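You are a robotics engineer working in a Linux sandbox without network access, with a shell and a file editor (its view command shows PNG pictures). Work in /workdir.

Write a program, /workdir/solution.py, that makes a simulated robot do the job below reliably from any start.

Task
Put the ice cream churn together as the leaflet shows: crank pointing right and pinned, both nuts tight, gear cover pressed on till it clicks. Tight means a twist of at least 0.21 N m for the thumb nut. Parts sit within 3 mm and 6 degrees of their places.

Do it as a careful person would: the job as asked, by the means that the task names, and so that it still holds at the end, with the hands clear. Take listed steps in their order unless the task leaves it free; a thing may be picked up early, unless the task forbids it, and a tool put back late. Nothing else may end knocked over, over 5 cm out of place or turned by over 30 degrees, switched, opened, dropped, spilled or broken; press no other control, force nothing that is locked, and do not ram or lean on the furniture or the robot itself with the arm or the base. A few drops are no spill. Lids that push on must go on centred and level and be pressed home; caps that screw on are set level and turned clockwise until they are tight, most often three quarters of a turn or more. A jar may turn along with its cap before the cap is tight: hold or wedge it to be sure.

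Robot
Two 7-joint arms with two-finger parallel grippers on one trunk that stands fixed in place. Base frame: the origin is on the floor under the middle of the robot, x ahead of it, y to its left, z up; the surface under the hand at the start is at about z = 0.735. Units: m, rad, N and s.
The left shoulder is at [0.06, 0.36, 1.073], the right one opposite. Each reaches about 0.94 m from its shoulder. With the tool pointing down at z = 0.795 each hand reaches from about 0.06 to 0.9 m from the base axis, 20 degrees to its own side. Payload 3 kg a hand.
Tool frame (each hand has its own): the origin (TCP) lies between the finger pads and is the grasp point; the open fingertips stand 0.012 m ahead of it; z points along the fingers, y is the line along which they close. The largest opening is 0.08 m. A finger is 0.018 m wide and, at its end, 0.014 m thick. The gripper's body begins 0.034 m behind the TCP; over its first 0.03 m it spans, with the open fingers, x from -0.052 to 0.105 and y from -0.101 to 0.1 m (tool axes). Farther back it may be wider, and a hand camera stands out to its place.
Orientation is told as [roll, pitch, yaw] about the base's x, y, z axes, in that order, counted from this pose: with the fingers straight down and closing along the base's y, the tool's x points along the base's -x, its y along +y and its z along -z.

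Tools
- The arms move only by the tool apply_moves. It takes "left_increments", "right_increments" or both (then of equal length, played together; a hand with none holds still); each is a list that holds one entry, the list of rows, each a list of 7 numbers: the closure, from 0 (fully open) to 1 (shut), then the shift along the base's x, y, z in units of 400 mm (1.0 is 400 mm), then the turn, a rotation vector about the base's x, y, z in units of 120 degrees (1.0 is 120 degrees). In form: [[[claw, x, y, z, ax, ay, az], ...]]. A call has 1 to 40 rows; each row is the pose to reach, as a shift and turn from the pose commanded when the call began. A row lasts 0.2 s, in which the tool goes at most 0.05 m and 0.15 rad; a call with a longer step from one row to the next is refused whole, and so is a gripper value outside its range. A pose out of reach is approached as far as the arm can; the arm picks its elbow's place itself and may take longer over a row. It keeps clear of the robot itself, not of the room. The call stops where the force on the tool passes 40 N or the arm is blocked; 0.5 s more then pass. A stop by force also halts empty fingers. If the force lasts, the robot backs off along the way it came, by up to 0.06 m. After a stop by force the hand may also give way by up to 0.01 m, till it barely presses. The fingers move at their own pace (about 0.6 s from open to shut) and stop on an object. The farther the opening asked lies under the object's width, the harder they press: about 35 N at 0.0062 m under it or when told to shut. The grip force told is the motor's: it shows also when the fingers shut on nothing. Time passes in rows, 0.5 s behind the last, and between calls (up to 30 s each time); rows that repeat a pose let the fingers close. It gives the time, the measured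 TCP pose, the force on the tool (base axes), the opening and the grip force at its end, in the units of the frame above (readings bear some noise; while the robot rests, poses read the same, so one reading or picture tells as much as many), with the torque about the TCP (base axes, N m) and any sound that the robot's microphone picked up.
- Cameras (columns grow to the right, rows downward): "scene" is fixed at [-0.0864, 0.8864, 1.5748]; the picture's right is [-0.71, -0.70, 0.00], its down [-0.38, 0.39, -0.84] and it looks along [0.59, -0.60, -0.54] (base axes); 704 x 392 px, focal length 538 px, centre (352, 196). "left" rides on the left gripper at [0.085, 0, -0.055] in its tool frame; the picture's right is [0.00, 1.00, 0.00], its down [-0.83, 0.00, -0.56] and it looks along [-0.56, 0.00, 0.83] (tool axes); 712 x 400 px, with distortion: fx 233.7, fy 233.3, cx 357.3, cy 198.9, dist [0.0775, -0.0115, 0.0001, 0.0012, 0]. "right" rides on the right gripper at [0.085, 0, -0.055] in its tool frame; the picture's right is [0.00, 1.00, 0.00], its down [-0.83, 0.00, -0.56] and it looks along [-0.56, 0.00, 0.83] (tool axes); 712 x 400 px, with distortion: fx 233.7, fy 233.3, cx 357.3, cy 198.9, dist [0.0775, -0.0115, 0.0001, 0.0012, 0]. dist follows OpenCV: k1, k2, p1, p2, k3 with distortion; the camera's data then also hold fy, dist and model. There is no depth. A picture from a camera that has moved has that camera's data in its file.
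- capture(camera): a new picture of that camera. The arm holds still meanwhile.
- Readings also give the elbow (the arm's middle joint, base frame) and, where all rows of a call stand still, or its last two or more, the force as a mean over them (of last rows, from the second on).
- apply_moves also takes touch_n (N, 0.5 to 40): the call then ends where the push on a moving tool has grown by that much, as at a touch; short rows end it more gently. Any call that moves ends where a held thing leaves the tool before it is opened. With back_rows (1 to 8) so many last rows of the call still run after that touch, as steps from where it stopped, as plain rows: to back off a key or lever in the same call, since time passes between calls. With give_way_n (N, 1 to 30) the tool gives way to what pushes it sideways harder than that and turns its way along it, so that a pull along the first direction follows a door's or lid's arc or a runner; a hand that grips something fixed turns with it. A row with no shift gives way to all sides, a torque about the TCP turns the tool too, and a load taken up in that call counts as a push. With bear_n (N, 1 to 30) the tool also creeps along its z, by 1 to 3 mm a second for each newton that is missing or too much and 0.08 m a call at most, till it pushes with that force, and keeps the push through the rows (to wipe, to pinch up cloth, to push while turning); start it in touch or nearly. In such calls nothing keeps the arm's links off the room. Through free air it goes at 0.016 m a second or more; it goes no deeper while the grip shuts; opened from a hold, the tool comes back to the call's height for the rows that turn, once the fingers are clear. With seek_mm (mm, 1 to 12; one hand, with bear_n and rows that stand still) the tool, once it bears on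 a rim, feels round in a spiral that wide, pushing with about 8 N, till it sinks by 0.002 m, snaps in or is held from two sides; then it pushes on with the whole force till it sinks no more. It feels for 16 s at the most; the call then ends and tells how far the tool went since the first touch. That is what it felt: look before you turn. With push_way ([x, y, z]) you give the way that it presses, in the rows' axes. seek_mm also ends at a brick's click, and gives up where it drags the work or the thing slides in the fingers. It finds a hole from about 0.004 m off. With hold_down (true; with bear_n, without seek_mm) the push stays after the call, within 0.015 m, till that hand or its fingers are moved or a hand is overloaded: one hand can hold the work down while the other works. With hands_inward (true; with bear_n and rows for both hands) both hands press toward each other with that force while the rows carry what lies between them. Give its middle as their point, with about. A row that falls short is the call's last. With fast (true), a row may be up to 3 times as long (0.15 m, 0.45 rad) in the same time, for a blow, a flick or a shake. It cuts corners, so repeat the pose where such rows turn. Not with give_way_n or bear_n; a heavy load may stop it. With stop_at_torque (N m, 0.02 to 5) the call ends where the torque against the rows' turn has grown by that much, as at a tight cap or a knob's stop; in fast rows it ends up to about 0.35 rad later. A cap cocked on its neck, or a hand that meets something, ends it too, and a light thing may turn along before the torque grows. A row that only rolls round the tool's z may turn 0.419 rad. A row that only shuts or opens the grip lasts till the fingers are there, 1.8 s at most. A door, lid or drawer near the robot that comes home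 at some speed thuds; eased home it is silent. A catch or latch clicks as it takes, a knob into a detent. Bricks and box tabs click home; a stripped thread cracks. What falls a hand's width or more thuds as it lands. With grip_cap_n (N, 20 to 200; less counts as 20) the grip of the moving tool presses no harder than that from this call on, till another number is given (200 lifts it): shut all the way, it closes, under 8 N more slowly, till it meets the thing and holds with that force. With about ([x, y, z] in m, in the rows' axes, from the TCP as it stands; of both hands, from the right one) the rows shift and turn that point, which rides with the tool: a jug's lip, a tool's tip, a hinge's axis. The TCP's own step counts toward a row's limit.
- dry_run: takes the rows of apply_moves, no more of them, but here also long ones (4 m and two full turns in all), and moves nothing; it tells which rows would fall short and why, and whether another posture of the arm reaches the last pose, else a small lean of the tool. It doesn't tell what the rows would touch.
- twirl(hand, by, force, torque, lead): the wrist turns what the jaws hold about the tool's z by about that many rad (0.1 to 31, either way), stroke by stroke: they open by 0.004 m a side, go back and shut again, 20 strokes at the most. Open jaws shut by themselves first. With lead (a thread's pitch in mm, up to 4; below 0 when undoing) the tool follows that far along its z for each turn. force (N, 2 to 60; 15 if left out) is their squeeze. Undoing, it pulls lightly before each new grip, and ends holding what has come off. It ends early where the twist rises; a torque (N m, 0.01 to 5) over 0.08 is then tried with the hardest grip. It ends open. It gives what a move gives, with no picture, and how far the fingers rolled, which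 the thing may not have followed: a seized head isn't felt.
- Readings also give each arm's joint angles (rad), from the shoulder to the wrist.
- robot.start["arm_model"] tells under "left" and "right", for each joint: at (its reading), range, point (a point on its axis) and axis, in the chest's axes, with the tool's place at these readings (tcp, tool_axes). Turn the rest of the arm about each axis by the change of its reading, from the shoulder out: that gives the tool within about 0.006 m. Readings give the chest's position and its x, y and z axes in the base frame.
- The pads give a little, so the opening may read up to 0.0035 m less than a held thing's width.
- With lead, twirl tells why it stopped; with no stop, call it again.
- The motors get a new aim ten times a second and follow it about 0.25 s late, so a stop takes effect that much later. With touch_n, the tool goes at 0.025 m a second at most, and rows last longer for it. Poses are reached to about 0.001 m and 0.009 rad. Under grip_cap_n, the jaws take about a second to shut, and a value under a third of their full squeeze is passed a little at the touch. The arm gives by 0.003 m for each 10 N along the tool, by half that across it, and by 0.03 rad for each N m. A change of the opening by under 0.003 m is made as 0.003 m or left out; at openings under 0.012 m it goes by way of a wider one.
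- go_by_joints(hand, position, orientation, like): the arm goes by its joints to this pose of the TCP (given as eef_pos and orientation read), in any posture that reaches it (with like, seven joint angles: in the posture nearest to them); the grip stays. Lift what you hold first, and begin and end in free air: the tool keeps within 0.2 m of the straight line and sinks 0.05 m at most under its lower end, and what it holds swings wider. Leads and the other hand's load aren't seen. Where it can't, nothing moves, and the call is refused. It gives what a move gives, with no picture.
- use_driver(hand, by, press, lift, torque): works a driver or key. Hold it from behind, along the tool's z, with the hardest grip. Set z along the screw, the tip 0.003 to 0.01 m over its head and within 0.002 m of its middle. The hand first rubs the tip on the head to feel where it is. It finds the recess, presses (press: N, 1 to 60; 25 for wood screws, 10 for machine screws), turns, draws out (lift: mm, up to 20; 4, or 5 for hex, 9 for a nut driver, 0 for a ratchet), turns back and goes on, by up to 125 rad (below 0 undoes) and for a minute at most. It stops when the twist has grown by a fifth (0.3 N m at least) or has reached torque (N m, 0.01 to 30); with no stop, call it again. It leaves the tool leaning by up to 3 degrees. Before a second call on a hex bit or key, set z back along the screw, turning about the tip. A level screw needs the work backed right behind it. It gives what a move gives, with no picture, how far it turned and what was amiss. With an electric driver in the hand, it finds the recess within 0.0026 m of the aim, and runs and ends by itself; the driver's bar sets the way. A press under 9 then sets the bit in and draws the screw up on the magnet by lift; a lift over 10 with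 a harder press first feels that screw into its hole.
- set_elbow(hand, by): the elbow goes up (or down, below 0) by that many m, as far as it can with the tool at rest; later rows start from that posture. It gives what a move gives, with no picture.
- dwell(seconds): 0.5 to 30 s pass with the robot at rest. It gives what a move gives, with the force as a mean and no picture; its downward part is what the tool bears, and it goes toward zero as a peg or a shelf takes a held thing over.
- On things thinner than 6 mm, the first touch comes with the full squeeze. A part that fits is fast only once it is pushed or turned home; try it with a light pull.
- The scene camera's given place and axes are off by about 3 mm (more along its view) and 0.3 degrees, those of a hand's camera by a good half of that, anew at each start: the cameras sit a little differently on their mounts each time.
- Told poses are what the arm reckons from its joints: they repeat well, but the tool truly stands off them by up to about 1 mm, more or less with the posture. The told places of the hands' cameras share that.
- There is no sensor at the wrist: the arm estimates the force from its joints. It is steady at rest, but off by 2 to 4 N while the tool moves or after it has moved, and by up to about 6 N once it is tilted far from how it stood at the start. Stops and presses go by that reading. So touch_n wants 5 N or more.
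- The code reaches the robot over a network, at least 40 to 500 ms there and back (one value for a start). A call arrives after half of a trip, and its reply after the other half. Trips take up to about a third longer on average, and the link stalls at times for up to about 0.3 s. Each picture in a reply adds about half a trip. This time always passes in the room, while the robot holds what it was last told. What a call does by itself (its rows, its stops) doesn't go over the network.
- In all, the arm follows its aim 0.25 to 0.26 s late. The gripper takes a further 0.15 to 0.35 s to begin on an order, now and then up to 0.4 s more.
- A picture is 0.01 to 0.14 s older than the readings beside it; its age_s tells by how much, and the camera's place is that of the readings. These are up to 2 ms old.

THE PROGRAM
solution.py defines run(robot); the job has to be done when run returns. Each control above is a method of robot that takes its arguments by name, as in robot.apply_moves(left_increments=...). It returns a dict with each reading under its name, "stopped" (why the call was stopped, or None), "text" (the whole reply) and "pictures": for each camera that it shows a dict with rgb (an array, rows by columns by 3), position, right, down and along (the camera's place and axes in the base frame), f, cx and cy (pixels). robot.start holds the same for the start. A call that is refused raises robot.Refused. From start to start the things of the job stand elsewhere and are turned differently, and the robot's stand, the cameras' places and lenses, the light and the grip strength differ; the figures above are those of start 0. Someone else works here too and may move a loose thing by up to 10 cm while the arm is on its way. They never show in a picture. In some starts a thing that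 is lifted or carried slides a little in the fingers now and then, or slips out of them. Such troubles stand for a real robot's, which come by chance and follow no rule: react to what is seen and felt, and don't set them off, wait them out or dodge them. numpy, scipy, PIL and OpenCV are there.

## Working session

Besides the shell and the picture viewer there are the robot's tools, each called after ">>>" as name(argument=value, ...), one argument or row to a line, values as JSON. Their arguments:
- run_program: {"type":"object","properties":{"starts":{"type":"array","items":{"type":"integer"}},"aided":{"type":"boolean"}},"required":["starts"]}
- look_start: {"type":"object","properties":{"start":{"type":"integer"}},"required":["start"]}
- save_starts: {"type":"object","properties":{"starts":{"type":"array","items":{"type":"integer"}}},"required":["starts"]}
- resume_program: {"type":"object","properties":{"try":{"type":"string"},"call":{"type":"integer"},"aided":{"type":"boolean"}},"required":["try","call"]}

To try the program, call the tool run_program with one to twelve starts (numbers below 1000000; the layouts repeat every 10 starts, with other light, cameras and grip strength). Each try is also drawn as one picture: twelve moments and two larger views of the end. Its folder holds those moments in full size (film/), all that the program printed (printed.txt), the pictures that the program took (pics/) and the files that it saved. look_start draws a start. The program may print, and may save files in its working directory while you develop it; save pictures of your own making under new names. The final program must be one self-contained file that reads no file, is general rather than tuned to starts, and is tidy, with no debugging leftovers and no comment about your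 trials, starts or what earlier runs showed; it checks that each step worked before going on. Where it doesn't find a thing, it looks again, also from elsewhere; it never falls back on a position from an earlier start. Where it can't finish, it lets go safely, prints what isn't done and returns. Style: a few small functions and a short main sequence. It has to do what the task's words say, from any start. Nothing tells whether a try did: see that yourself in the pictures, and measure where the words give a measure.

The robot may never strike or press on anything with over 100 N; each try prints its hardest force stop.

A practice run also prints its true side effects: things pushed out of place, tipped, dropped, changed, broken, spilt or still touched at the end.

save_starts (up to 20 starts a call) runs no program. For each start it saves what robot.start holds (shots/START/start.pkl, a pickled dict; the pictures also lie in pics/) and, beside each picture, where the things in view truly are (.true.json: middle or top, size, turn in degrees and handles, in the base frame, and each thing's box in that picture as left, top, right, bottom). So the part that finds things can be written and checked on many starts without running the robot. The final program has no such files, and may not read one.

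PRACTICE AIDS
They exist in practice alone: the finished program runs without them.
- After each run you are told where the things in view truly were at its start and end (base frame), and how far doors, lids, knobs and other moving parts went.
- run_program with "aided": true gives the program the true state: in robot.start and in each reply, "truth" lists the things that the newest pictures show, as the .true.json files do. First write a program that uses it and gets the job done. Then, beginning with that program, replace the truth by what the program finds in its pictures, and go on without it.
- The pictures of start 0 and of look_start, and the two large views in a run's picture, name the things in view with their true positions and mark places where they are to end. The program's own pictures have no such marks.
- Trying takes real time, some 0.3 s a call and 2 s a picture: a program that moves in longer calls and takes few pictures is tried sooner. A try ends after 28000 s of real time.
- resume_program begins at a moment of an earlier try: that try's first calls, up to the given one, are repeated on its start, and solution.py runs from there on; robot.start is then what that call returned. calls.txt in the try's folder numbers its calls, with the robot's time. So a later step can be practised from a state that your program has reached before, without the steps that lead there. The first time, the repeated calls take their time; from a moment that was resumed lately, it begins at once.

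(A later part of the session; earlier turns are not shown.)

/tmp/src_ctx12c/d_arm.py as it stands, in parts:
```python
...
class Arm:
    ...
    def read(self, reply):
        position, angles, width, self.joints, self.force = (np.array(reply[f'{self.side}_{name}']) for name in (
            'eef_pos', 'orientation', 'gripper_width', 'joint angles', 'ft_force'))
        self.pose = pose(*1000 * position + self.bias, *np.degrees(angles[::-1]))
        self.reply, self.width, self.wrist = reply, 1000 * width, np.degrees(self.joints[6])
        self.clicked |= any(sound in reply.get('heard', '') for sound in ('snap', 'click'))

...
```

>>> run_program(
  starts=[116,117,118,119,120,121,122,123],
)

```text
start 116: the program ran to its end; ended at 1067 s after 373 calls; force stops 0; side effects: none; picture: runs/067_start116/film.png
truly, at the start (base frame, m): churn tub middle [0.794, 0.099, 0.809], turned -77.0 degrees; cream can middle [0.848, 0.31, 0.784], turned -78.0 degrees; churn dasher middle [0.852, 0.445, 0.799], turned -87.0 degrees; can lid middle [0.741, 0.308, 0.746], turned -86.0 degrees; freezer pack middle [0.732, 0.433, 0.79], turned -92.0 degrees; freezer pack middle [0.626, 0.418, 0.79], turned -97.0 degrees; gear frame middle [0.864, -0.181, 0.745], turned -88.0 degrees; drive gear middle [0.737, -0.299, 0.748], turned -65.0 degrees; churn crank middle [0.716, -0.099, 0.747], turned -93.0 degrees; crank pin middle [0.625, -0.065, 0.753], turned -90.0 degrees; thumb nut middle [0.578, 0.266, 0.744], turned -108.0 degrees; thumb nut middle [0.602, 0.158, 0.744], turned -118.0 degrees; gear cover middle [0.613, -0.209, 0.747], turned -77.0 degrees
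truly, at the end (base frame, m): churn tub middle [0.725, 0.081, 0.809], turned -91.0 degrees; cream can middle [0.725, 0.081, 0.798], turned -117.0 degrees; churn dasher middle [0.726, 0.081, 0.817], turned -91.0 degrees; can lid middle [0.726, 0.081, 0.851], turned -63.0 degrees; freezer pack middle [0.675, 0.081, 0.804], turned 89.0 degrees; freezer pack middle [0.775, 0.081, 0.804], turned -91.0 degrees; gear frame middle [0.694, 0.082, 0.873], turned -91.0 degrees; churn crank middle [0.623, 0.048, 0.873], turned -91.0 degrees; crank pin middle [0.628, 0.083, 0.88], turned -95.0 degrees; thumb nut middle [0.724, -0.016, 0.88], turned -152.0 degrees; thumb nut middle [0.727, 0.178, 0.88], turned -112.0 degrees; gear cover middle [0.725, 0.081, 0.892], turned -57.0 degrees
gear: something has been moved

start 117: the program ran to its end; ended at 1155 s after 454 calls; force stops 0; side effects: none; picture: runs/067_start117/film.png
truly, at the start (base frame, m): churn tub middle [0.791, 0.083, 0.809], turned -93.0 degrees; cream can middle [0.879, 0.286, 0.784], turned -102.0 degrees; churn dasher middle [0.865, 0.417, 0.799], turned -107.0 degrees; can lid middle [0.74, 0.284, 0.746], turned -113.0 degrees; freezer pack middle [0.742, 0.455, 0.79], turned -108.0 degrees; freezer pack middle [0.638, 0.457, 0.79], turned -103.0 degrees; gear frame middle [0.866, -0.203, 0.745], turned -87.0 degrees; drive gear middle [0.704, -0.244, 0.748], turned -90.0 degrees; churn crank middle [0.688, -0.158, 0.747], turned -86.0 degrees; crank pin middle [0.625, -0.065, 0.753], turned -90.0 degrees; thumb nut middle [0.649, 0.335, 0.744], turned -91.0 degrees; thumb nut middle [0.66, 0.155, 0.744], turned -56.0 degrees; gear cover middle [0.608, -0.281, 0.747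], turned -97.0 degrees
truly, at the end (base frame, m): churn tub middle [0.725, 0.085, 0.809], turned -88.0 degrees; cream can middle [0.725, 0.085, 0.798], turned -143.0 degrees; churn dasher middle [0.726, 0.085, 0.817], turned -88.0 degrees; can lid middle [0.726, 0.085, 0.851], turned -32.0 degrees; freezer pack middle [0.675, 0.082, 0.804], turned 89.0 degrees; freezer pack middle [0.776, 0.086, 0.804], turned -88.0 degrees; gear frame middle [0.694, 0.084, 0.873], turned -88.0 degrees; drive gear middle [0.726, 0.084, 0.884], turned -88.0 degrees; churn crank middle [0.625, 0.047, 0.873], turned -88.0 degrees; crank pin middle [0.629, 0.081, 0.88], turned -122.0 degrees; thumb nut middle [0.722, 0.182, 0.88], turned -117.0 degrees; thumb nut middle [0.728, -0.012, 0.88], turned -61.0 degrees; gear cover middle [0.726, 0.085, 0.892], turned -84.0 degrees
tub: something has been moved
gear: the gear does not lie as planned

start 118: the program ran to its end; ended at 1307 s after 471 calls; force stops 0; side effects: none; picture: runs/067_start118/film.png
truly, at the start (base frame, m): churn tub middle [0.78, 0.097, 0.809], turned -82.0 degrees; cream can middle [0.845, 0.28, 0.784], turned -92.0 degrees; churn dasher middle [0.856, 0.41, 0.799], turned -104.0 degrees; can lid middle [0.745, 0.285, 0.746], turned -90.0 degrees; freezer pack middle [0.772, 0.439, 0.79], turned -93.0 degrees; freezer pack middle [0.644, 0.401, 0.79], turned -106.0 degrees; gear frame middle [0.861, -0.168, 0.745], turned -91.0 degrees; drive gear middle [0.74, -0.267, 0.748], turned -69.0 degrees; churn crank middle [0.686, -0.129, 0.747], turned -89.0 degrees; crank pin middle [0.625, -0.065, 0.753], turned -90.0 degrees; thumb nut middle [0.666, 0.297, 0.744], turned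 -86.0 degrees; thumb nut middle [0.621, 0.13, 0.744], turned -105.0 degrees; gear cover middle [0.594, -0.194, 0.747], turned -62.0 degrees
truly, at the end (base frame, m): churn tub middle [0.726, 0.078, 0.809], turned -93.0 degrees; cream can middle [0.726, 0.078, 0.798], turned -139.0 degrees; churn dasher middle [0.725, 0.077, 0.817], turned -92.0 degrees; can lid middle [0.725, 0.078, 0.851], turned 19.0 degrees; freezer pack middle [0.676, 0.08, 0.804], turned 88.0 degrees; freezer pack middle [0.776, 0.076, 0.804], turned -93.0 degrees; gear frame middle [0.694, 0.079, 0.873], turned -93.0 degrees; drive gear middle [0.724, 0.077, 0.884], turned -2.0 degrees; churn crank middle [0.622, 0.047, 0.873], turned -93.0 degrees; crank pin middle [0.629, 0.082, 0.88], turned -113.0 degrees; thumb nut middle [0.721, -0.019, 0.88], turned -125.0 degrees; thumb nut middle [0.73, 0.175, 0.88], turned -139.0 degrees; gear cover middle [0.726, 0.077, 0.892], turned -37.0 degrees
tub: stopped in row 7 (left hand): the held thing left the tool; the commanded pose is now the measured one
can: the can has slipped
frame: stopped in row 6 (right hand): the held thing left the tool; the commanded pose is now the measured one

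start 119: the program ran to its end; ended at 1110 s after 388 calls; force stops 0; side effects: none; picture: runs/067_start119/film.png
truly, at the start (base frame, m): churn tub middle [0.798, 0.107, 0.809], turned -97.0 degrees; cream can middle [0.855, 0.289, 0.784], turned -94.0 degrees; churn dasher middle [0.88, 0.419, 0.799], turned -85.0 degrees; can lid middle [0.756, 0.33, 0.746], turned -89.0 degrees; freezer pack middle [0.753, 0.457, 0.79], turned -75.0 degrees; freezer pack middle [0.649, 0.415, 0.79], turned -98.0 degrees; gear frame middle [0.884, -0.192, 0.745], turned -89.0 degrees; drive gear middle [0.748, -0.294, 0.748], turned -125.0 degrees; churn crank middle [0.748, -0.08, 0.747], turned -91.0 degrees; crank pin middle [0.625, -0.065, 0.753], turned -90.0 degrees; thumb nut middle [0.679, 0.305, 0.744], turned -92.0 degrees; thumb nut middle [0.655, 0.152, 0.744], turned -70.0 degrees; gear cover middle [0.641, -0.28, 0.747], turned -127.0 degrees
truly, at the end (base frame, m): churn tub middle [0.721, 0.087, 0.809], turned -85.0 degrees; cream can middle [0.721, 0.087, 0.798], turned -127.0 degrees; churn dasher middle [0.722, 0.087, 0.817], turned -85.0 degrees; can lid middle [0.721, 0.087, 0.851], turned 149.0 degrees; freezer pack middle [0.671, 0.084, 0.804], turned 95.0 degrees; freezer pack middle [0.772, 0.092, 0.804], turned -85.0 degrees; gear frame middle [0.69, 0.085, 0.873], turned -85.0 degrees; drive gear middle [0.722, 0.087, 0.884], turned -85.0 degrees; churn crank middle [0.623, 0.044, 0.873], turned -85.0 degrees; crank pin middle [0.625, 0.079, 0.88], turned -122.0 degrees; thumb nut middle [0.729, -0.009, 0.88], turned -101.0 degrees; thumb nut middle [0.713, 0.184, 0.88], turned -23.0 degrees; gear cover middle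 [0.722, 0.087, 0.892], turned -101.0 degrees
gear: the gear does not lie as planned

start 120: the program ran to its end; ended at 1056 s after 390 calls; force stops 0; side effects: none; picture: runs/067_start120/film.png
truly, at the start (base frame, m): churn tub middle [0.758, 0.097, 0.809], turned -91.0 degrees; cream can middle [0.848, 0.311, 0.784], turned -89.0 degrees; churn dasher middle [0.842, 0.416, 0.799], turned -92.0 degrees; can lid middle [0.733, 0.288, 0.746], turned -98.0 degrees; freezer pack middle [0.764, 0.411, 0.79], turned -91.0 degrees; freezer pack middle [0.691, 0.479, 0.79], turned -79.0 degrees; gear frame middle [0.888, -0.18, 0.745], turned -83.0 degrees; drive gear middle [0.749, -0.131, 0.748], turned -114.0 degrees; churn crank middle [0.679, -0.13, 0.747], turned -90.0 degrees; crank pin middle [0.625, -0.065, 0.753], turned -90.0 degrees; thumb nut middle [0.584, 0.264, 0.744], turned -58.0 degrees; thumb nut middle [0.608, 0.167, 0.744], turned -79.0 degrees; gear cover middle [0.714, -0.258, 0.747], turned -123.0 degrees
truly, at the end (base frame, m): churn tub middle [0.723, 0.088, 0.809], turned -85.0 degrees; cream can middle [0.724, 0.089, 0.798], turned -98.0 degrees; churn dasher middle [0.724, 0.089, 0.817], turned -85.0 degrees; can lid middle [0.724, 0.09, 0.851], turned -59.0 degrees; freezer pack middle [0.674, 0.083, 0.804], turned 95.0 degrees; freezer pack middle [0.774, 0.094, 0.804], turned -85.0 degrees; gear frame middle [0.692, 0.086, 0.873], turned -85.0 degrees; drive gear middle [0.724, 0.089, 0.884], turned -175.0 degrees; churn crank middle [0.624, 0.045, 0.873], turned -85.0 degrees; crank pin middle [0.627, 0.081, 0.88], turned -109.0 degrees; thumb nut middle [0.715, 0.185, 0.88], turned -91.0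 degrees; thumb nut middle [0.732, -0.008, 0.88], turned -87.0 degrees; gear cover middle [0.724, 0.089, 0.892], turned -93.0 degrees
gear: the gear does not lie as planned

start 121: the program ran to its end; ended at 1029 s after 353 calls; force stops 0; side effects: none; picture: runs/067_start121/film.png
truly, at the start (base frame, m): churn tub middle [0.803, 0.095, 0.809], turned -94.0 degrees; cream can middle [0.873, 0.312, 0.784], turned -98.0 degrees; churn dasher middle [0.848, 0.432, 0.799], turned -117.0 degrees; can lid middle [0.719, 0.303, 0.746], turned -73.0 degrees; freezer pack middle [0.723, 0.439, 0.79], turned -95.0 degrees; freezer pack middle [0.605, 0.427, 0.79], turned -92.0 degrees; gear frame middle [0.873, -0.204, 0.745], turned -87.0 degrees; drive gear middle [0.719, -0.26, 0.748], turned -81.0 degrees; churn crank middle [0.719, -0.149, 0.747], turned -70.0 degrees; crank pin middle [0.625, -0.065, 0.753], turned -90.0 degrees; thumb nut middle [0.62, 0.324, 0.744], turned -102.0 degrees; thumb nut middle [0.588, 0.141, 0.744], turned -73.0 degrees; gear cover middle [0.652, -0.286, 0.747], turned -57.0 degrees
truly, at the end (base frame, m): churn tub middle [0.726, 0.078, 0.809], turned -92.0 degrees; cream can middle [0.726, 0.079, 0.798], turned -162.0 degrees; churn dasher middle [0.725, 0.079, 0.817], turned -92.0 degrees; can lid middle [0.725, 0.079, 0.851], turned -45.0 degrees; freezer pack middle [0.676, 0.08, 0.804], turned 88.0 degrees; freezer pack middle [0.776, 0.077, 0.804], turned -92.0 degrees; gear frame middle [0.694, 0.079, 0.873], turned -92.0 degrees; drive gear middle [0.725, 0.078, 0.884], turned -92.0 degrees; churn crank middle [0.622, 0.047, 0.873], turned -92.0 degrees; crank pin middle [0.629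, 0.081, 0.88], turned -139.0 degrees; thumb nut middle [0.729, 0.175, 0.88], turned -124.0 degrees; thumb nut middle [0.722, -0.018, 0.88], turned -94.0 degrees; gear cover middle [0.726, 0.078, 0.892], turned -18.0 degrees
gear: the gear does not lie as planned

start 122: the program ran to its end; ended at 1296 s after 534 calls; force stops 0; side effects: none; picture: runs/067_start122/film.png
truly, at the start (base frame, m): churn tub middle [0.826, 0.109, 0.809], turned -95.0 degrees; cream can middle [0.848, 0.301, 0.784], turned -90.0 degrees; churn dasher middle [0.842, 0.451, 0.799], turned -92.0 degrees; can lid middle [0.745, 0.285, 0.746], turned -90.0 degrees; freezer pack middle [0.762, 0.405, 0.79], turned -92.0 degrees; freezer pack middle [0.68, 0.405, 0.79], turned -91.0 degrees; gear frame middle [0.872, -0.189, 0.745], turned -72.0 degrees; drive gear middle [0.716, -0.272, 0.748], turned -94.0 degrees; churn crank middle [0.677, -0.15, 0.747], turned -107.0 degrees; crank pin middle [0.625, -0.065, 0.753], turned -90.0 degrees; thumb nut middle [0.589, 0.329, 0.744], turned -111.0 degrees; thumb nut middle [0.642, 0.127, 0.744], turned -63.0 degrees; gear cover middle [0.641, -0.278, 0.747], turned -60.0 degrees
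truly, at the end (base frame, m): churn tub middle [0.726, 0.083, 0.809], turned -90.0 degrees; cream can middle [0.725, 0.083, 0.798], turned -125.0 degrees; churn dasher middle [0.726, 0.082, 0.817], turned -90.0 degrees; can lid middle [0.726, 0.083, 0.851], turned -30.0 degrees; freezer pack middle [0.675, 0.082, 0.804], turned 90.0 degrees; freezer pack middle [0.775, 0.083, 0.804], turned -90.0 degrees; gear frame middle [0.695, 0.082, 0.873], turned -90.0 degrees; drive gear middle [0.726, 0.081, 0.884], turned -90.0 degrees; churn crank middle [0.624, 0.048, 0.873], turned -90.0 degrees; crank pin middle [0.629, 0.082, 0.88], turned -100.0 degrees; thumb nut middle [0.726, -0.014, 0.88], turned -155.0 degrees; thumb nut middle [0.726, 0.18, 0.88], turned -38.0 degrees; gear cover middle [0.726, 0.082, 0.892], turned -34.0 degrees
lid: stopped in row 5 (left hand): the held thing left the tool; the commanded pose is now the measured one
pack: stopped in row 5 (left hand): the held thing left the tool; the commanded pose is now the measured one
frame: stopped in row 6 (right hand): the held thing left the tool; the commanded pose is now the measured one
gear: the gear does not lie as planned

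start 123: the program ran to its end; ended at 1129 s after 418 calls; force stops 0; side effects: none; picture: runs/067_start123/film.png
truly, at the start (base frame, m): churn tub middle [0.811, 0.107, 0.809], turned -87.0 degrees; cream can middle [0.849, 0.307, 0.784], turned -103.0 degrees; churn dasher middle [0.838, 0.414, 0.799], turned -94.0 degrees; can lid middle [0.733, 0.304, 0.746], turned -111.0 degrees; freezer pack middle [0.752, 0.45, 0.79], turned -101.0 degrees; freezer pack middle [0.608, 0.426, 0.79], turned -87.0 degrees; gear frame middle [0.894, -0.142, 0.745], turned -85.0 degrees; drive gear middle [0.707, -0.264, 0.748], turned -77.0 degrees; churn crank middle [0.723, -0.138, 0.747], turned -108.0 degrees; crank pin middle [0.625, -0.065, 0.753], turned -90.0 degrees; thumb nut middle [0.574, 0.191, 0.744], turned -96.0 degrees; thumb nut middle [0.68, 0.179, 0.744], turned -118.0 degrees; gear cover middle [0.6, -0.22, 0.747], turned -59.0 degrees
truly, at the end (base frame, m): churn tub middle [0.726, 0.078, 0.809], turned -93.0 degrees; cream can middle [0.726, 0.078, 0.798], turned -121.0 degrees; churn dasher middle [0.726, 0.078, 0.817], turned -93.0 degrees; can lid middle [0.727, 0.078, 0.851], turned -166.0 degrees; freezer pack middle [0.676, 0.08, 0.804], turned 87.0 degrees; freezer pack middle [0.778, 0.076, 0.804], turned -93.0 degrees; gear frame middle [0.695, 0.08, 0.873], turned -93.0 degrees; drive gear middle [0.726, 0.079, 0.884], turned -3.0 degrees; churn crank middle [0.623, 0.049, 0.873], turned -93.0 degrees; crank pin middle [0.63, 0.084, 0.88], turned -100.0 degrees; thumb nut middle [0.731, 0.175, 0.88], turned -117.0 degrees; thumb nut middle [0.722, -0.019, 0.88], turned -98.0 degrees; gear cover middle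 [0.727, 0.079, 0.892], turned -31.0 degrees
pack: stopped in row 5 (left hand): the held thing left the tool; the commanded pose is now the measured one
gear: the gear does not lie as planned
```

```bash
cd /workdir; cat > dev/endcheck.py <<'EOF'
import numpy as np
# name: x, y, z, yaw (true end states as reported)
def check(tag, tub, parts):
    X, Y, a = tub; t = np.radians(a + 90); R = np.array([[np.cos(t), np.sin(t)], [-np.sin(t), np.cos(t)]])
    want = dict(can=[(0,0,798,0)], dasher=[(0,0,817,90)], lid=[(0,0,851,0)], pack=[(50,0,804,180),(-50,0,804,180)], frame=[(-31.5,0,873,360)],
                gear=[(0,0,884,90)], crank=[(-101.5,-35,873,360)], pin=[(-97,0,880,0)], nut=[(0,97,880,0),(0,-97,880,0)], cover=[(0,0,892,0)])
    worst, wa = (0, ''), (0, '')
    for n, x, y, z, yaw in parts:
        p = np.r_[R @ (x - X, y - Y), z]; w = min(want[n], key=lambda w: np.linalg.norm(p - w[:3]))
        worst = max(worst, (round(float(np.linalg.norm(p - w[:3])), 1), n))
        if w[3]: wa = max(wa, (abs((yaw - a + w[3] / 2) % w[3] - w[3] / 2), n))
    print(tag, 'worst mm', worst, 'worst deg', wa)
N = 'can dasher lid pack pack frame gear crank pin nut nut cover'.split()
def row(tag, tub, *v): check(tag, tub, [(n, *p) for n, p in zip(N, v) if p])
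EOF
python3 - <<'EOF'
exec(open('/workdir/dev/endcheck.py').read())
row(116,(725,81,-91),(725,81,798,0),(726,81,817,-91),(726,81,851,0),(675,81,804,89),(775,81,804,-91),(694,82,873,-91),None,(623,48,873,-91),(628,83,880,0),(724,-16,880,0),(727,178,880,0),(725,81,892,0))
row(117,(725,85,-88),(725,85,798,0),(726,85,817,-88),(726,85,851,0),(675,82,804,89),(776,86,804,-88),(694,84,873,-88),(726,84,884,-88),(625,47,873,-88),(629,81,880,0),(722,182,880,0),(728,-12,880,0),(726,85,892,0))
row(118,(726,78,-93),(726,78,798,0),(725,77,817,-92),(725,78,851,0),(676,80,804,88),(776,76,804,-93),(694,79,873,-93),(724,77,884,-2),(622,47,873,-93),(629,82,880,0),(721,-19,880,0),(730,175,880,0),(726,77,892,0))
row(119,(721,87,-85),(721,87,798,0),(722,87,817,-85),(721,87,851,0),(671,84,804,95),(772,92,804,-85),(690,85,873,-85),(722,87,884,-85),(623,44,873,-85),(625,79,880,0),(729,-9,880,0),(713,184,880,0),(722,87,892,0))
row(120,(723,88,-85),(724,89,798,0),(724,89,817,-85),(724,90,851,0),(674,83,804,95),(774,94,804,-85),(692,86,873,-85),(724,89,884,-175),(624,45,873,-85),(627,81,880,0),(715,185,880,0),(732,-8,880,0),(724,89,892,0))
row(121,(726,78,-92),(726,79,798,0),(725,79,817,-92),(725,79,851,0),(676,80,804,88),(776,77,804,-92),(694,79,873,-92),(725,78,884,-92),(622,47,873,-92),(629,81,880,0),(729,175,880,0),(722,-18,880,0),(726,78,892,0))
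row(122,(726,83,-90),(725,83,798,0),(726,82,817,-90),(726,83,851,0),(675,82,804,90),(775,83,804,-90),(695,82,873,-90),(726,81,884,-90),(624,48,873,-90),(629,82,880,0),(726,-14,880,0),(726,180,880,0),(726,82,892,0))
row(123,(726,78,-93),(726,78,798,0),(726,78,817,-93),(727,78,851,0),(676,80,804,87),(778,76,804,-93),(695,80,873,-93),(726,79,884,-3),(623,49,873,-93),(630,84,880,0),(731,175,880,0),(722,-19,880,0),(727,79,892,0))
EOF
```

```text
116 worst mm (1.0, 'lid') worst deg (0.0, 'pack')
117 worst mm (1.4, 'gear') worst deg (3.0, 'pack')
118 worst mm (2.2, 'gear') worst deg (1.0, 'pack')
119 worst mm (1.4, 'pack') worst deg (0.0, 'pack')
120 worst mm (2.2, 'lid') worst deg (0.0, 'pack')
121 worst mm (1.4, 'lid') worst deg (0.0, 'pack')
122 worst mm (2.0, 'gear') worst deg (0.0, 'pack')
123 worst mm (2.2, 'pack') worst deg (0.0, 'pack')
```

View /workdir/runs/067_start122/film.png

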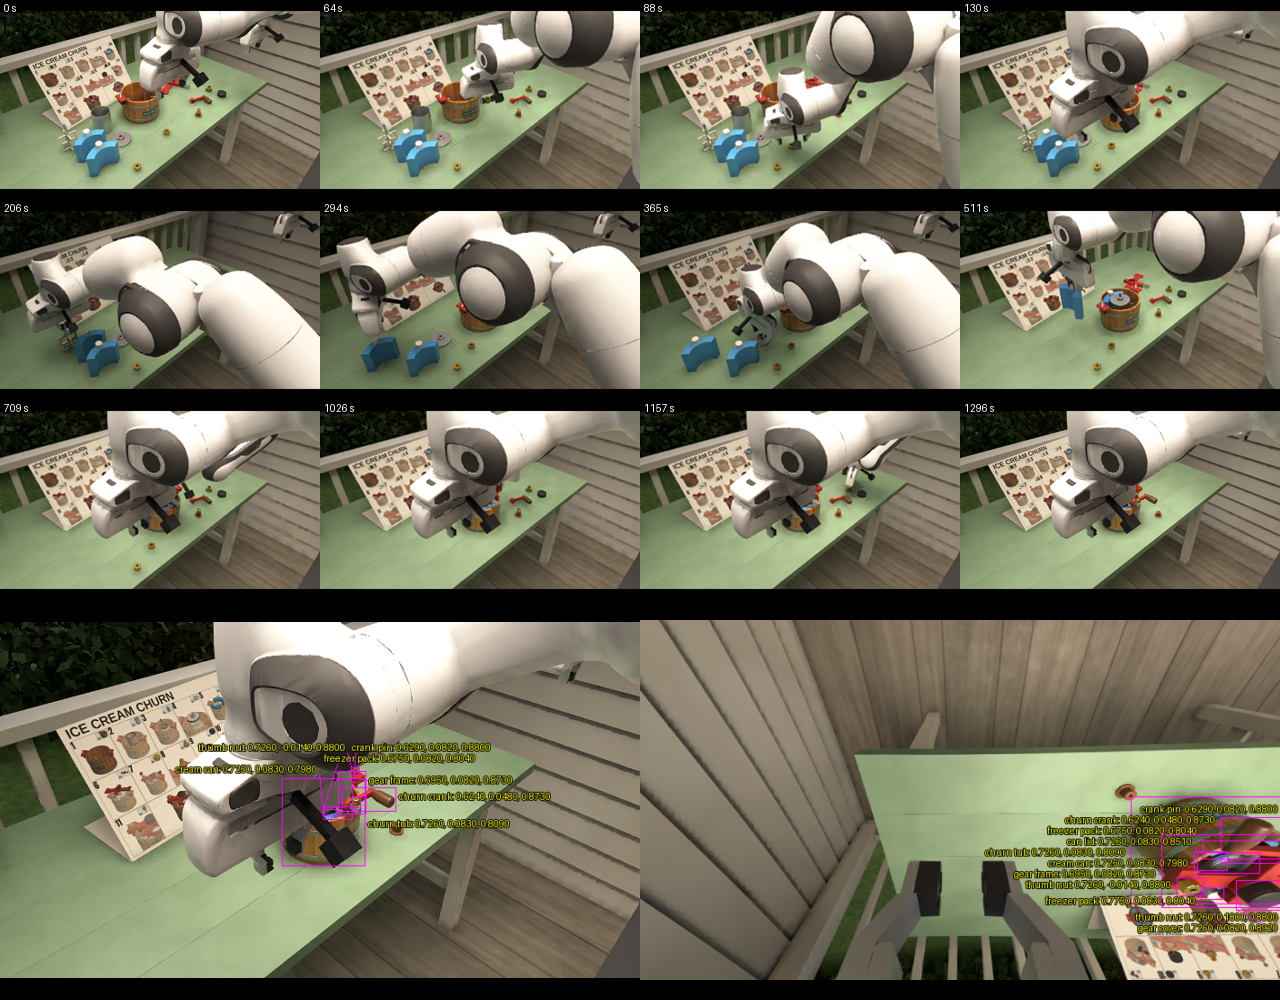

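View /workdir/runs/067_start118/film.png

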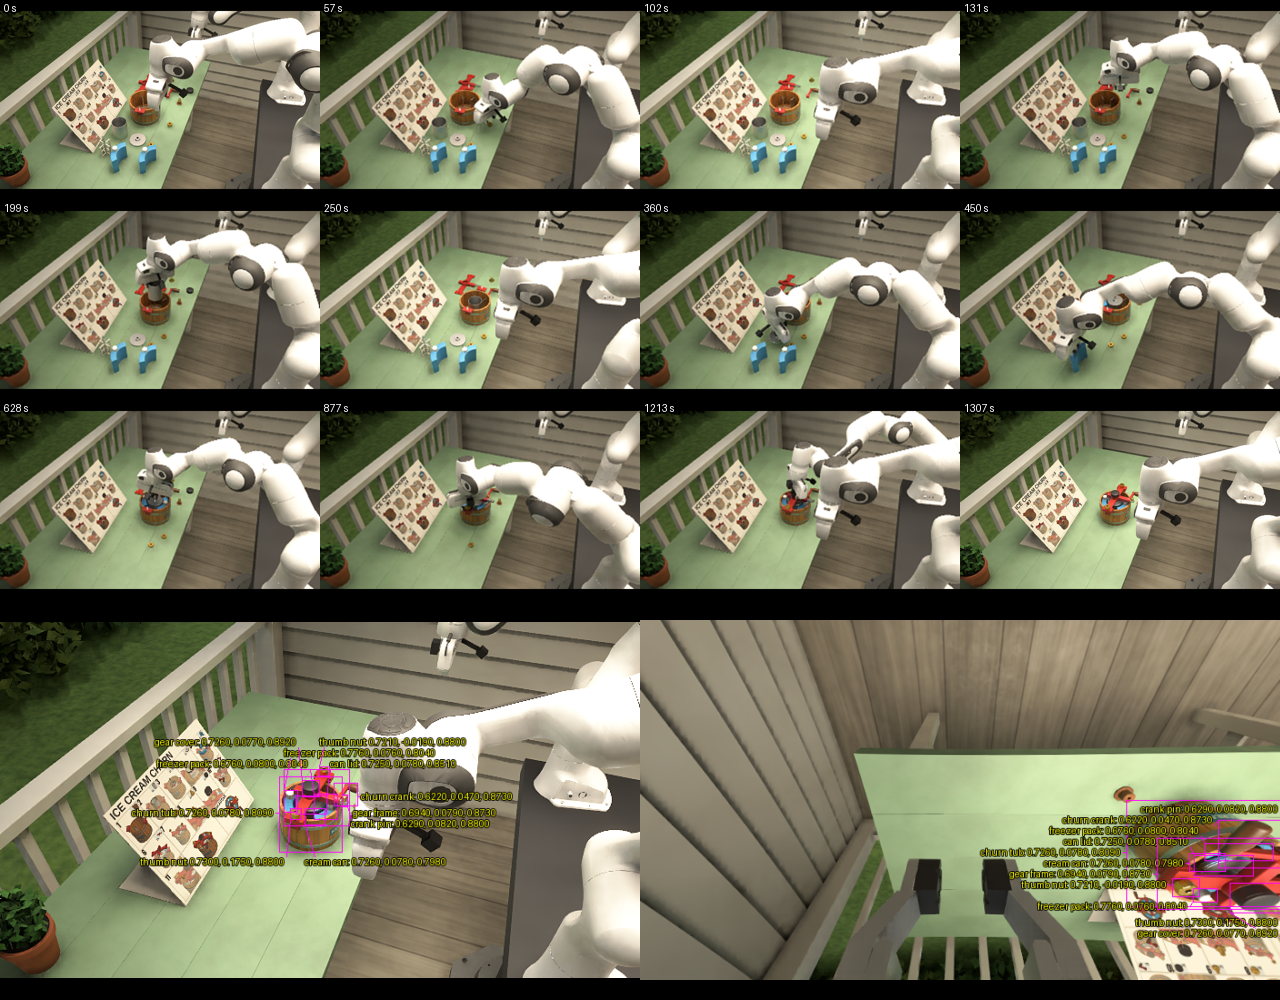

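>>> run_program(
  starts=[124,125,126,127,128,129,130,131],
)

```text
start 124: the program ran to its end; ended at 1024 s after 346 calls; force stops 0; side effects: none; picture: runs/068_start124/film.png
truly, at the start (base frame, m): churn tub middle [0.759, 0.11, 0.809], turned -93.0 degrees; cream can middle [0.874, 0.291, 0.784], turned -111.0 degrees; churn dasher middle [0.864, 0.406, 0.799], turned -97.0 degrees; can lid middle [0.723, 0.325, 0.746], turned -97.0 degrees; freezer pack middle [0.745, 0.451, 0.79], turned -94.0 degrees; freezer pack middle [0.641, 0.463, 0.79], turned -65.0 degrees; gear frame middle [0.86, -0.161, 0.745], turned -103.0 degrees; drive gear middle [0.706, -0.281, 0.748], turned -108.0 degrees; churn crank middle [0.621, -0.136, 0.747], turned -88.0 degrees; crank pin middle [0.625, -0.065, 0.753], turned -90.0 degrees; thumb nut middle [0.603, 0.309, 0.744], turned -89.0 degrees; thumb nut middle [0.602, 0.237, 0.744], turned -81.0 degrees; gear cover middle [0.62, -0.256, 0.747], turned -70.0 degrees
truly, at the end (base frame, m): churn tub middle [0.725, 0.084, 0.809], turned -90.0 degrees; cream can middle [0.725, 0.084, 0.798], turned -124.0 degrees; churn dasher middle [0.725, 0.084, 0.817], turned -90.0 degrees; can lid middle [0.725, 0.084, 0.851], turned 164.0 degrees; freezer pack middle [0.674, 0.085, 0.804], turned 90.0 degrees; freezer pack middle [0.774, 0.085, 0.804], turned -90.0 degrees; gear frame middle [0.694, 0.084, 0.873], turned -90.0 degrees; drive gear middle [0.725, 0.084, 0.884], turned -90.0 degrees; churn crank middle [0.623, 0.049, 0.873], turned -90.0 degrees; crank pin middle [0.628, 0.084, 0.88], turned -132.0 degrees; thumb nut middle [0.725, -0.013, 0.88], turned -122.0 degrees;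 thumb nut middle [0.724, 0.181, 0.88], turned -97.0 degrees; gear cover middle [0.725, 0.084, 0.892], turned -51.0 degrees

start 125: the program ran to its end; ended at 1294 s after 484 calls; force stops 0; side effects: none; picture: runs/068_start125/film.png
truly, at the start (base frame, m): churn tub middle [0.776, 0.085, 0.809], turned -92.0 degrees; cream can middle [0.859, 0.271, 0.784], turned -111.0 degrees; churn dasher middle [0.967, 0.362, 0.799], turned -79.0 degrees; can lid middle [0.73, 0.304, 0.746], turned -69.0 degrees; freezer pack middle [0.768, 0.451, 0.79], turned -91.0 degrees; freezer pack middle [0.685, 0.481, 0.79], turned -75.0 degrees; gear frame middle [0.839, -0.173, 0.745], turned -86.0 degrees; drive gear middle [0.716, -0.247, 0.748], turned -98.0 degrees; churn crank middle [0.633, -0.142, 0.747], turned -75.0 degrees; crank pin middle [0.625, -0.065, 0.753], turned -90.0 degrees; thumb nut middle [0.63, 0.305, 0.744], turned -71.0 degrees; thumb nut middle [0.633, 0.139, 0.744], turned -112.0 degrees; gear cover middle [0.611, -0.279, 0.747], turned -124.0 degrees
truly, at the end (base frame, m): churn tub middle [0.724, 0.087, 0.809], turned -87.0 degrees; cream can middle [0.725, 0.087, 0.798], turned -146.0 degrees; churn dasher middle [0.723, 0.087, 0.817], turned -87.0 degrees; can lid middle [0.724, 0.087, 0.851], turned -42.0 degrees; freezer pack middle [0.675, 0.085, 0.804], turned 93.0 degrees; freezer pack middle [0.774, 0.089, 0.804], turned -87.0 degrees; gear frame middle [0.692, 0.085, 0.873], turned -87.0 degrees; churn crank middle [0.623, 0.046, 0.873], turned -87.0 degrees; crank pin middle [0.627, 0.08, 0.88], turned -140.0 degrees; thumb nut middle [0.729, -0.01, 0.88], turned -116.0 degrees; thumb nut middle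 [0.719, 0.184, 0.88], turned -146.0 degrees; gear cover middle [0.723, 0.086, 0.892], turned -93.0 degrees
nut: stopped in row 5 (left hand): the held thing left the tool; the commanded pose is now the measured one
gear: stopped in row 5 (right hand): the held thing left the tool; the commanded pose is now the measured one
gear: the gear does not lie as planned

start 126: the program ran to its end; ended at 950 s after 360 calls; force stops 0; side effects: none; picture: runs/068_start126/film.png
truly, at the start (base frame, m): churn tub middle [0.794, 0.099, 0.809], turned -77.0 degrees; cream can middle [0.848, 0.31, 0.784], turned -78.0 degrees; churn dasher middle [0.852, 0.445, 0.799], turned -87.0 degrees; can lid middle [0.741, 0.308, 0.746], turned -86.0 degrees; freezer pack middle [0.732, 0.433, 0.79], turned -92.0 degrees; freezer pack middle [0.626, 0.418, 0.79], turned -97.0 degrees; gear frame middle [0.864, -0.181, 0.745], turned -88.0 degrees; drive gear middle [0.737, -0.299, 0.748], turned -65.0 degrees; churn crank middle [0.716, -0.099, 0.747], turned -93.0 degrees; crank pin middle [0.625, -0.065, 0.753], turned -90.0 degrees; thumb nut middle [0.578, 0.266, 0.744], turned -108.0 degrees; thumb nut middle [0.602, 0.158, 0.744], turned -118.0 degrees; gear cover middle [0.613, -0.209, 0.747], turned -77.0 degrees
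truly, at the end (base frame, m): churn tub middle [0.725, 0.08, 0.809], turned -91.0 degrees; cream can middle [0.725, 0.08, 0.798], turned -115.0 degrees; churn dasher middle [0.725, 0.08, 0.817], turned -91.0 degrees; can lid middle [0.725, 0.08, 0.851], turned 17.0 degrees; freezer pack middle [0.675, 0.082, 0.804], turned 88.0 degrees; freezer pack middle [0.775, 0.08, 0.804], turned -91.0 degrees; gear frame middle [0.694, 0.081, 0.873], turned -91.0 degrees; drive gear middle [0.726, 0.08, 0.884], turned -1.0 degrees; churn crank middle [0.623, 0.047, 0.873], turned -91.0 degrees; crank pin middle [0.629, 0.081, 0.88], turned -119.0 degrees; thumb nut middle [0.727, 0.177, 0.88], turned -135.0 degrees; thumb nut middle [0.724, -0.017, 0.88], turned -151.0 degrees; gear cover middle [0.725, 0.08, 0.892], turned -67.0 degrees
gear: the gear does not lie as planned

start 127: the program ran to its end; ended at 1216 s after 449 calls; force stops 0; side effects: none; picture: runs/068_start127/film.png
truly, at the start (base frame, m): churn tub middle [0.791, 0.083, 0.809], turned -93.0 degrees; cream can middle [0.879, 0.286, 0.784], turned -102.0 degrees; churn dasher middle [0.865, 0.417, 0.799], turned -107.0 degrees; can lid middle [0.74, 0.284, 0.746], turned -113.0 degrees; freezer pack middle [0.742, 0.455, 0.79], turned -108.0 degrees; freezer pack middle [0.638, 0.457, 0.79], turned -103.0 degrees; gear frame middle [0.866, -0.203, 0.745], turned -87.0 degrees; drive gear middle [0.704, -0.244, 0.748], turned -90.0 degrees; churn crank middle [0.688, -0.158, 0.747], turned -86.0 degrees; crank pin middle [0.625, -0.065, 0.753], turned -90.0 degrees; thumb nut middle [0.649, 0.335, 0.744], turned -91.0 degrees; thumb nut middle [0.66, 0.155, 0.744],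 turned -56.0 degrees; gear cover middle [0.608, -0.281, 0.747], turned -97.0 degrees
truly, at the end (base frame, m): churn tub middle [0.725, 0.085, 0.809], turned -87.0 degrees; cream can middle [0.725, 0.086, 0.798], turned -146.0 degrees; churn dasher middle [0.725, 0.086, 0.817], turned -88.0 degrees; can lid middle [0.725, 0.086, 0.851], turned 175.0 degrees; freezer pack middle [0.675, 0.083, 0.804], turned 93.0 degrees; freezer pack middle [0.775, 0.087, 0.804], turned -88.0 degrees; gear frame middle [0.693, 0.084, 0.873], turned -87.0 degrees; drive gear middle [0.724, 0.086, 0.884], turned -87.0 degrees; churn crank middle [0.624, 0.046, 0.873], turned -88.0 degrees; crank pin middle [0.628, 0.082, 0.88], turned -96.0 degrees; thumb nut middle [0.73, -0.012, 0.88], turned -144.0 degrees; thumb nut middle [0.721, 0.182, 0.88], turned -31.0 degrees; gear cover middle [0.725, 0.086, 0.892], turned -71.0 degrees
frame: stopped in row 5 (right hand): the held thing left the tool; the commanded pose is now the measured one
gear: the gear does not lie as planned

start 128: the program ran to its end; ended at 1112 s after 384 calls; force stops 0; side effects: none; picture: runs/068_start128/film.png
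truly, at the start (base frame, m): churn tub middle [0.78, 0.097, 0.809], turned -82.0 degrees; cream can middle [0.845, 0.28, 0.784], turned -92.0 degrees; churn dasher middle [0.856, 0.41, 0.799], turned -104.0 degrees; can lid middle [0.745, 0.285, 0.746], turned -90.0 degrees; freezer pack middle [0.772, 0.439, 0.79], turned -93.0 degrees; freezer pack middle [0.644, 0.401, 0.79], turned -106.0 degrees; gear frame middle [0.861, -0.168, 0.745], turned -91.0 degrees; drive gear middle [0.74, -0.267, 0.748], turned -69.0 degrees; churn crank middle [0.686, -0.129, 0.747], turned -89.0 degrees; crank pin middle [0.625, -0.065, 0.753], turned -90.0 degrees; thumb nut middle [0.666, 0.297, 0.744], turned -86.0 degrees; thumb nut middle [0.621, 0.13, 0.744], turned -105.0 degrees; gear cover middle [0.594, -0.194, 0.747], turned -62.0 degrees
truly, at the end (base frame, m): churn tub middle [0.726, 0.079, 0.809], turned -92.0 degrees; cream can middle [0.725, 0.079, 0.798], turned -131.0 degrees; churn dasher middle [0.726, 0.079, 0.817], turned -92.0 degrees; can lid middle [0.726, 0.079, 0.851], turned -155.0 degrees; freezer pack middle [0.675, 0.083, 0.804], turned 88.0 degrees; freezer pack middle [0.777, 0.077, 0.804], turned -92.0 degrees; gear frame middle [0.694, 0.081, 0.873], turned -92.0 degrees; drive gear middle [0.726, 0.079, 0.884], turned -2.0 degrees; churn crank middle [0.622, 0.049, 0.873], turned -92.0 degrees; crank pin middle [0.628, 0.083, 0.88], turned -126.0 degrees; thumb nut middle [0.729, 0.176, 0.88], turned -97.0 degrees; thumb nut middle [0.722, -0.018, 0.88], turned -96.0 degrees; gear cover middle [0.725, 0.08, 0.892], turned -35.0 degrees
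gear: the gear does not lie as planned

start 129: the program ran to its end; ended at 1094 s after 385 calls; force stops 0; side effects: none; picture: runs/068_start129/film.png
truly, at the start (base frame, m): churn tub middle [0.798, 0.107, 0.809], turned -97.0 degrees; cream can middle [0.855, 0.289, 0.784], turned -94.0 degrees; churn dasher middle [0.88, 0.419, 0.799], turned -85.0 degrees; can lid middle [0.756, 0.33, 0.746], turned -89.0 degrees; freezer pack middle [0.753, 0.457, 0.79], turned -75.0 degrees; freezer pack middle [0.649, 0.415, 0.79], turned -98.0 degrees; gear frame middle [0.884, -0.192, 0.745], turned -89.0 degrees; drive gear middle [0.748, -0.294, 0.748], turned -125.0 degrees; churn crank middle [0.748, -0.08, 0.747], turned -91.0 degrees; crank pin middle [0.625, -0.065, 0.753], turned -90.0 degrees; thumb nut middle [0.679, 0.305, 0.744], turned -92.0 degrees; thumb nut middle [0.655, 0.152, 0.744], turned -70.0 degrees; gear cover middle [0.641, -0.28, 0.747], turned -127.0 degrees
truly, at the end (base frame, m): churn tub middle [0.725, 0.086, 0.809], turned -89.0 degrees; cream can middle [0.724, 0.085, 0.798], turned -133.0 degrees; churn dasher middle [0.725, 0.085, 0.817], turned -89.0 degrees; can lid middle [0.724, 0.085, 0.851], turned -58.0 degrees; freezer pack middle [0.675, 0.085, 0.804], turned 90.0 degrees; freezer pack middle [0.776, 0.085, 0.804], turned -89.0 degrees; gear frame middle [0.693, 0.085, 0.873], turned -89.0 degrees; drive gear middle [0.725, 0.085, 0.884], turned -89.0 degrees; churn crank middle [0.623, 0.049, 0.873], turned -89.0 degrees; crank pin middle [0.628, 0.083, 0.88], turned -114.0 degrees; thumb nut middle [0.726, -0.011, 0.88], turned -103.0 degrees; thumb nut middle [0.724, 0.183, 0.88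], turned -14.0 degrees; gear cover middle [0.725, 0.085, 0.892], turned -86.0 degrees
gear: the gear does not lie as planned

start 130: the program ran to its end; ended at 959 s after 356 calls; force stops 0; side effects: none; picture: runs/068_start130/film.png
truly, at the start (base frame, m): churn tub middle [0.758, 0.097, 0.809], turned -91.0 degrees; cream can middle [0.848, 0.311, 0.784], turned -89.0 degrees; churn dasher middle [0.842, 0.416, 0.799], turned -92.0 degrees; can lid middle [0.733, 0.288, 0.746], turned -98.0 degrees; freezer pack middle [0.764, 0.411, 0.79], turned -91.0 degrees; freezer pack middle [0.691, 0.479, 0.79], turned -79.0 degrees; gear frame middle [0.888, -0.18, 0.745], turned -83.0 degrees; drive gear middle [0.749, -0.131, 0.748], turned -114.0 degrees; churn crank middle [0.679, -0.13, 0.747], turned -90.0 degrees; crank pin middle [0.625, -0.065, 0.753], turned -90.0 degrees; thumb nut middle [0.584, 0.264, 0.744], turned -58.0 degrees; thumb nut middle [0.608, 0.167, 0.744], turned -79.0 degrees; gear cover middle [0.714, -0.258, 0.747], turned -123.0 degrees
truly, at the end (base frame, m): churn tub middle [0.723, 0.088, 0.809], turned -87.0 degrees; cream can middle [0.724, 0.088, 0.798], turned -102.0 degrees; churn dasher middle [0.723, 0.088, 0.817], turned -87.0 degrees; can lid middle [0.723, 0.088, 0.851], turned -51.0 degrees; freezer pack middle [0.672, 0.086, 0.804], turned 93.0 degrees; freezer pack middle [0.773, 0.091, 0.804], turned -88.0 degrees; gear frame middle [0.691, 0.086, 0.873], turned -87.0 degrees; drive gear middle [0.722, 0.089, 0.884], turned -177.0 degrees; churn crank middle [0.623, 0.048, 0.873], turned -87.0 degrees; crank pin middle [0.626, 0.083, 0.88], turned -99.0 degrees; thumb nut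 middle [0.718, 0.185, 0.88], turned -67.0 degrees; thumb nut middle [0.728, -0.009, 0.88], turned -94.0 degrees; gear cover middle [0.723, 0.088, 0.892], turned -100.0 degrees
gear: the gear does not lie as planned

start 131: the program ran to its end; ended at 1293 s after 381 calls; force stops 0; side effects: none; picture: runs/068_start131/film.png
truly, at the start (base frame, m): churn tub middle [0.803, 0.095, 0.809], turned -94.0 degrees; cream can middle [0.873, 0.312, 0.784], turned -98.0 degrees; churn dasher middle [0.848, 0.432, 0.799], turned -117.0 degrees; can lid middle [0.719, 0.303, 0.746], turned -73.0 degrees; freezer pack middle [0.723, 0.439, 0.79], turned -95.0 degrees; freezer pack middle [0.605, 0.427, 0.79], turned -92.0 degrees; gear frame middle [0.873, -0.204, 0.745], turned -87.0 degrees; drive gear middle [0.719, -0.26, 0.748], turned -81.0 degrees; churn crank middle [0.719, -0.149, 0.747], turned -70.0 degrees; crank pin middle [0.625, -0.065, 0.753], turned -90.0 degrees; thumb nut middle [0.62, 0.324, 0.744], turned -102.0 degrees; thumb nut middle [0.588, 0.141, 0.744], turned -73.0 degrees; gear cover middle [0.652, -0.286, 0.747], turned -57.0 degrees
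truly, at the end (base frame, m): churn tub middle [0.726, 0.08, 0.809], turned -94.0 degrees; cream can middle [0.726, 0.08, 0.798], turned -162.0 degrees; churn dasher middle [0.726, 0.08, 0.817], turned -94.0 degrees; can lid middle [0.726, 0.08, 0.851], turned -42.0 degrees; freezer pack middle [0.677, 0.081, 0.804], turned 86.0 degrees; freezer pack middle [0.776, 0.077, 0.804], turned -94.0 degrees; gear frame middle [0.695, 0.082, 0.873], turned -94.0 degrees; drive gear middle [0.725, 0.08, 0.884], turned -94.0 degrees; churn crank middle [0.622, 0.052, 0.873], turned -94.0 degrees; crank pin middle [0.629, 0.087, 0.88], turned -123.0 degrees; thumb nut middle [0.719, -0.017, 0.88], turned -156.0 degrees; thumb nut middle [0.733, 0.177, 0.88], turned -87.0 degrees; gear cover middle [0.726, 0.08, 0.892], turned -32.0 degrees
gear: the gear does not lie as planned
```

```bash
cd /workdir; cat src/*.py | md5sum; md5sum solution.py; wc -l solution.py; python -c "import ast;ast.parse(open('solution.py').read());print('ok')"; grep -n "open(\|truth\|pickle\|np.load\|imread" solution.py | head; cat dev/endcheck.py; ls -d */ ; ls tries 2>/dev/null | tail -20
```

```text
6b7e84b367e02c43b95889b870739b8d  -
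6b7e84b367e02c43b95889b870739b8d  solution.py
1651 solution.py
ok
import numpy as np
# name: x, y, z, yaw (true end states as reported)
def check(tag, tub, parts):
    X, Y, a = tub; t = np.radians(a + 90); R = np.array([[np.cos(t), np.sin(t)], [-np.sin(t), np.cos(t)]])
    want = dict(can=[(0,0,798,0)], dasher=[(0,0,817,90)], lid=[(0,0,851,0)], pack=[(50,0,804,180),(-50,0,804,180)], frame=[(-31.5,0,873,360)],
                gear=[(0,0,884,90)], crank=[(-101.5,-35,873,360)], pin=[(-97,0,880,0)], nut=[(0,97,880,0),(0,-97,880,0)], cover=[(0,0,892,0)])
    worst, wa = (0, ''), (0, '')
    for n, x, y, z, yaw in parts:
        p = np.r_[R @ (x - X, y - Y), z]; w = min(want[n], key=lambda w: np.linalg.norm(p - w[:3]))
        worst = max(worst, (round(float(np.linalg.norm(p - w[:3])), 1), n))
        if w[3]: wa = max(wa, (abs((yaw - a + w[3] / 2) % w[3] - w[3] / 2), n))
    print(tag, 'worst mm', worst, 'worst deg', wa)
N = 'can dasher lid pack pack frame gear crank pin nut nut cover'.split()
def row(tag, tub, *v): check(tag, tub, [(n, *p) for n, p in zip(N, v) if p])
dev/
pics/
runs/
shots/
src/
start0/
states/
```

```bash
cd /workdir; ls runs | tail -5; ls -R runs/068* | head -60
```

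```text
068_start127
068_start128
068_start129
068_start130
068_start131
runs/068_start124:
calls.txt
film
film.png
pics
printed.txt
solution.py

runs/068_start124/film:
00_0s.png
01_56s.png
02_80s.png
03_114s.png
04_156s.png
05_203s.png
06_273s.png
07_349s.png
08_433s.png
09_640s.png
10_863s.png
11_1024s.png

runs/068_start124/pics:
000_left.json
000_left.png
000_right.json
000_right.png
000_scene.json
000_scene.png
003_left.json
003_left.png
006_left.json
006_left.png
010_right.json
010_right.png
012_right.json
012_right.png
016_left.json
016_left.png
020_left.json
020_left.png
031_left.json
031_left.png
033_left.json
033_left.png
037_right.json
037_right.png
040_right.json
040_right.png
044_left.json
044_left.png
048_left.json
048_left.png
058_left.json
058_left.png
068_left.json
068_left.png
072_left.json
072_left.png
075_left.json
```

```bash
cd /workdir; for d in runs/067_* runs/068_*; do echo "== $d $(md5sum < $d/solution.py | cut -c1-8)"; grep -i -n "slip\|lost\|not done\|isn't\|left the\|done" $d/printed.txt | cut -c1-200 | head -8; done; tail -25 runs/068_start131/printed.txt | cut -c1-250
```

```text
== runs/067_start116 6b7e84b3
== runs/067_start117 6b7e84b3
== runs/067_start118 6b7e84b3
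1:tub: stopped in row 7 (left hand): the held thing left the tool; the commanded pose is now the measured one
2:can: the can has slipped
3:frame: stopped in row 6 (right hand): the held thing left the tool; the commanded pose is now the measured one
== runs/067_start119 6b7e84b3
== runs/067_start120 6b7e84b3
== runs/067_start121 6b7e84b3
== runs/067_start122 6b7e84b3
1:lid: stopped in row 5 (left hand): the held thing left the tool; the commanded pose is now the measured one
2:pack: stopped in row 5 (left hand): the held thing left the tool; the commanded pose is now the measured one
3:frame: stopped in row 6 (right hand): the held thing left the tool; the commanded pose is now the measured one
== runs/067_start123 6b7e84b3
1:pack: stopped in row 5 (left hand): the held thing left the tool; the commanded pose is now the measured one
== runs/068_start124 6b7e84b3
== runs/068_start125 6b7e84b3
1:nut: stopped in row 5 (left hand): the held thing left the tool; the commanded pose is now the measured one
2:gear: stopped in row 5 (right hand): the held thing left the tool; the commanded pose is now the measured one
== runs/068_start126 6b7e84b3
== runs/068_start127 6b7e84b3
1:frame: stopped in row 5 (right hand): the held thing left the tool; the commanded pose is now the measured one
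== runs/068_start128 6b7e84b3
== runs/068_start129 6b7e84b3
== runs/068_start130 6b7e84b3
== runs/068_start131 6b7e84b3
gear: the gear does not lie as planned
```

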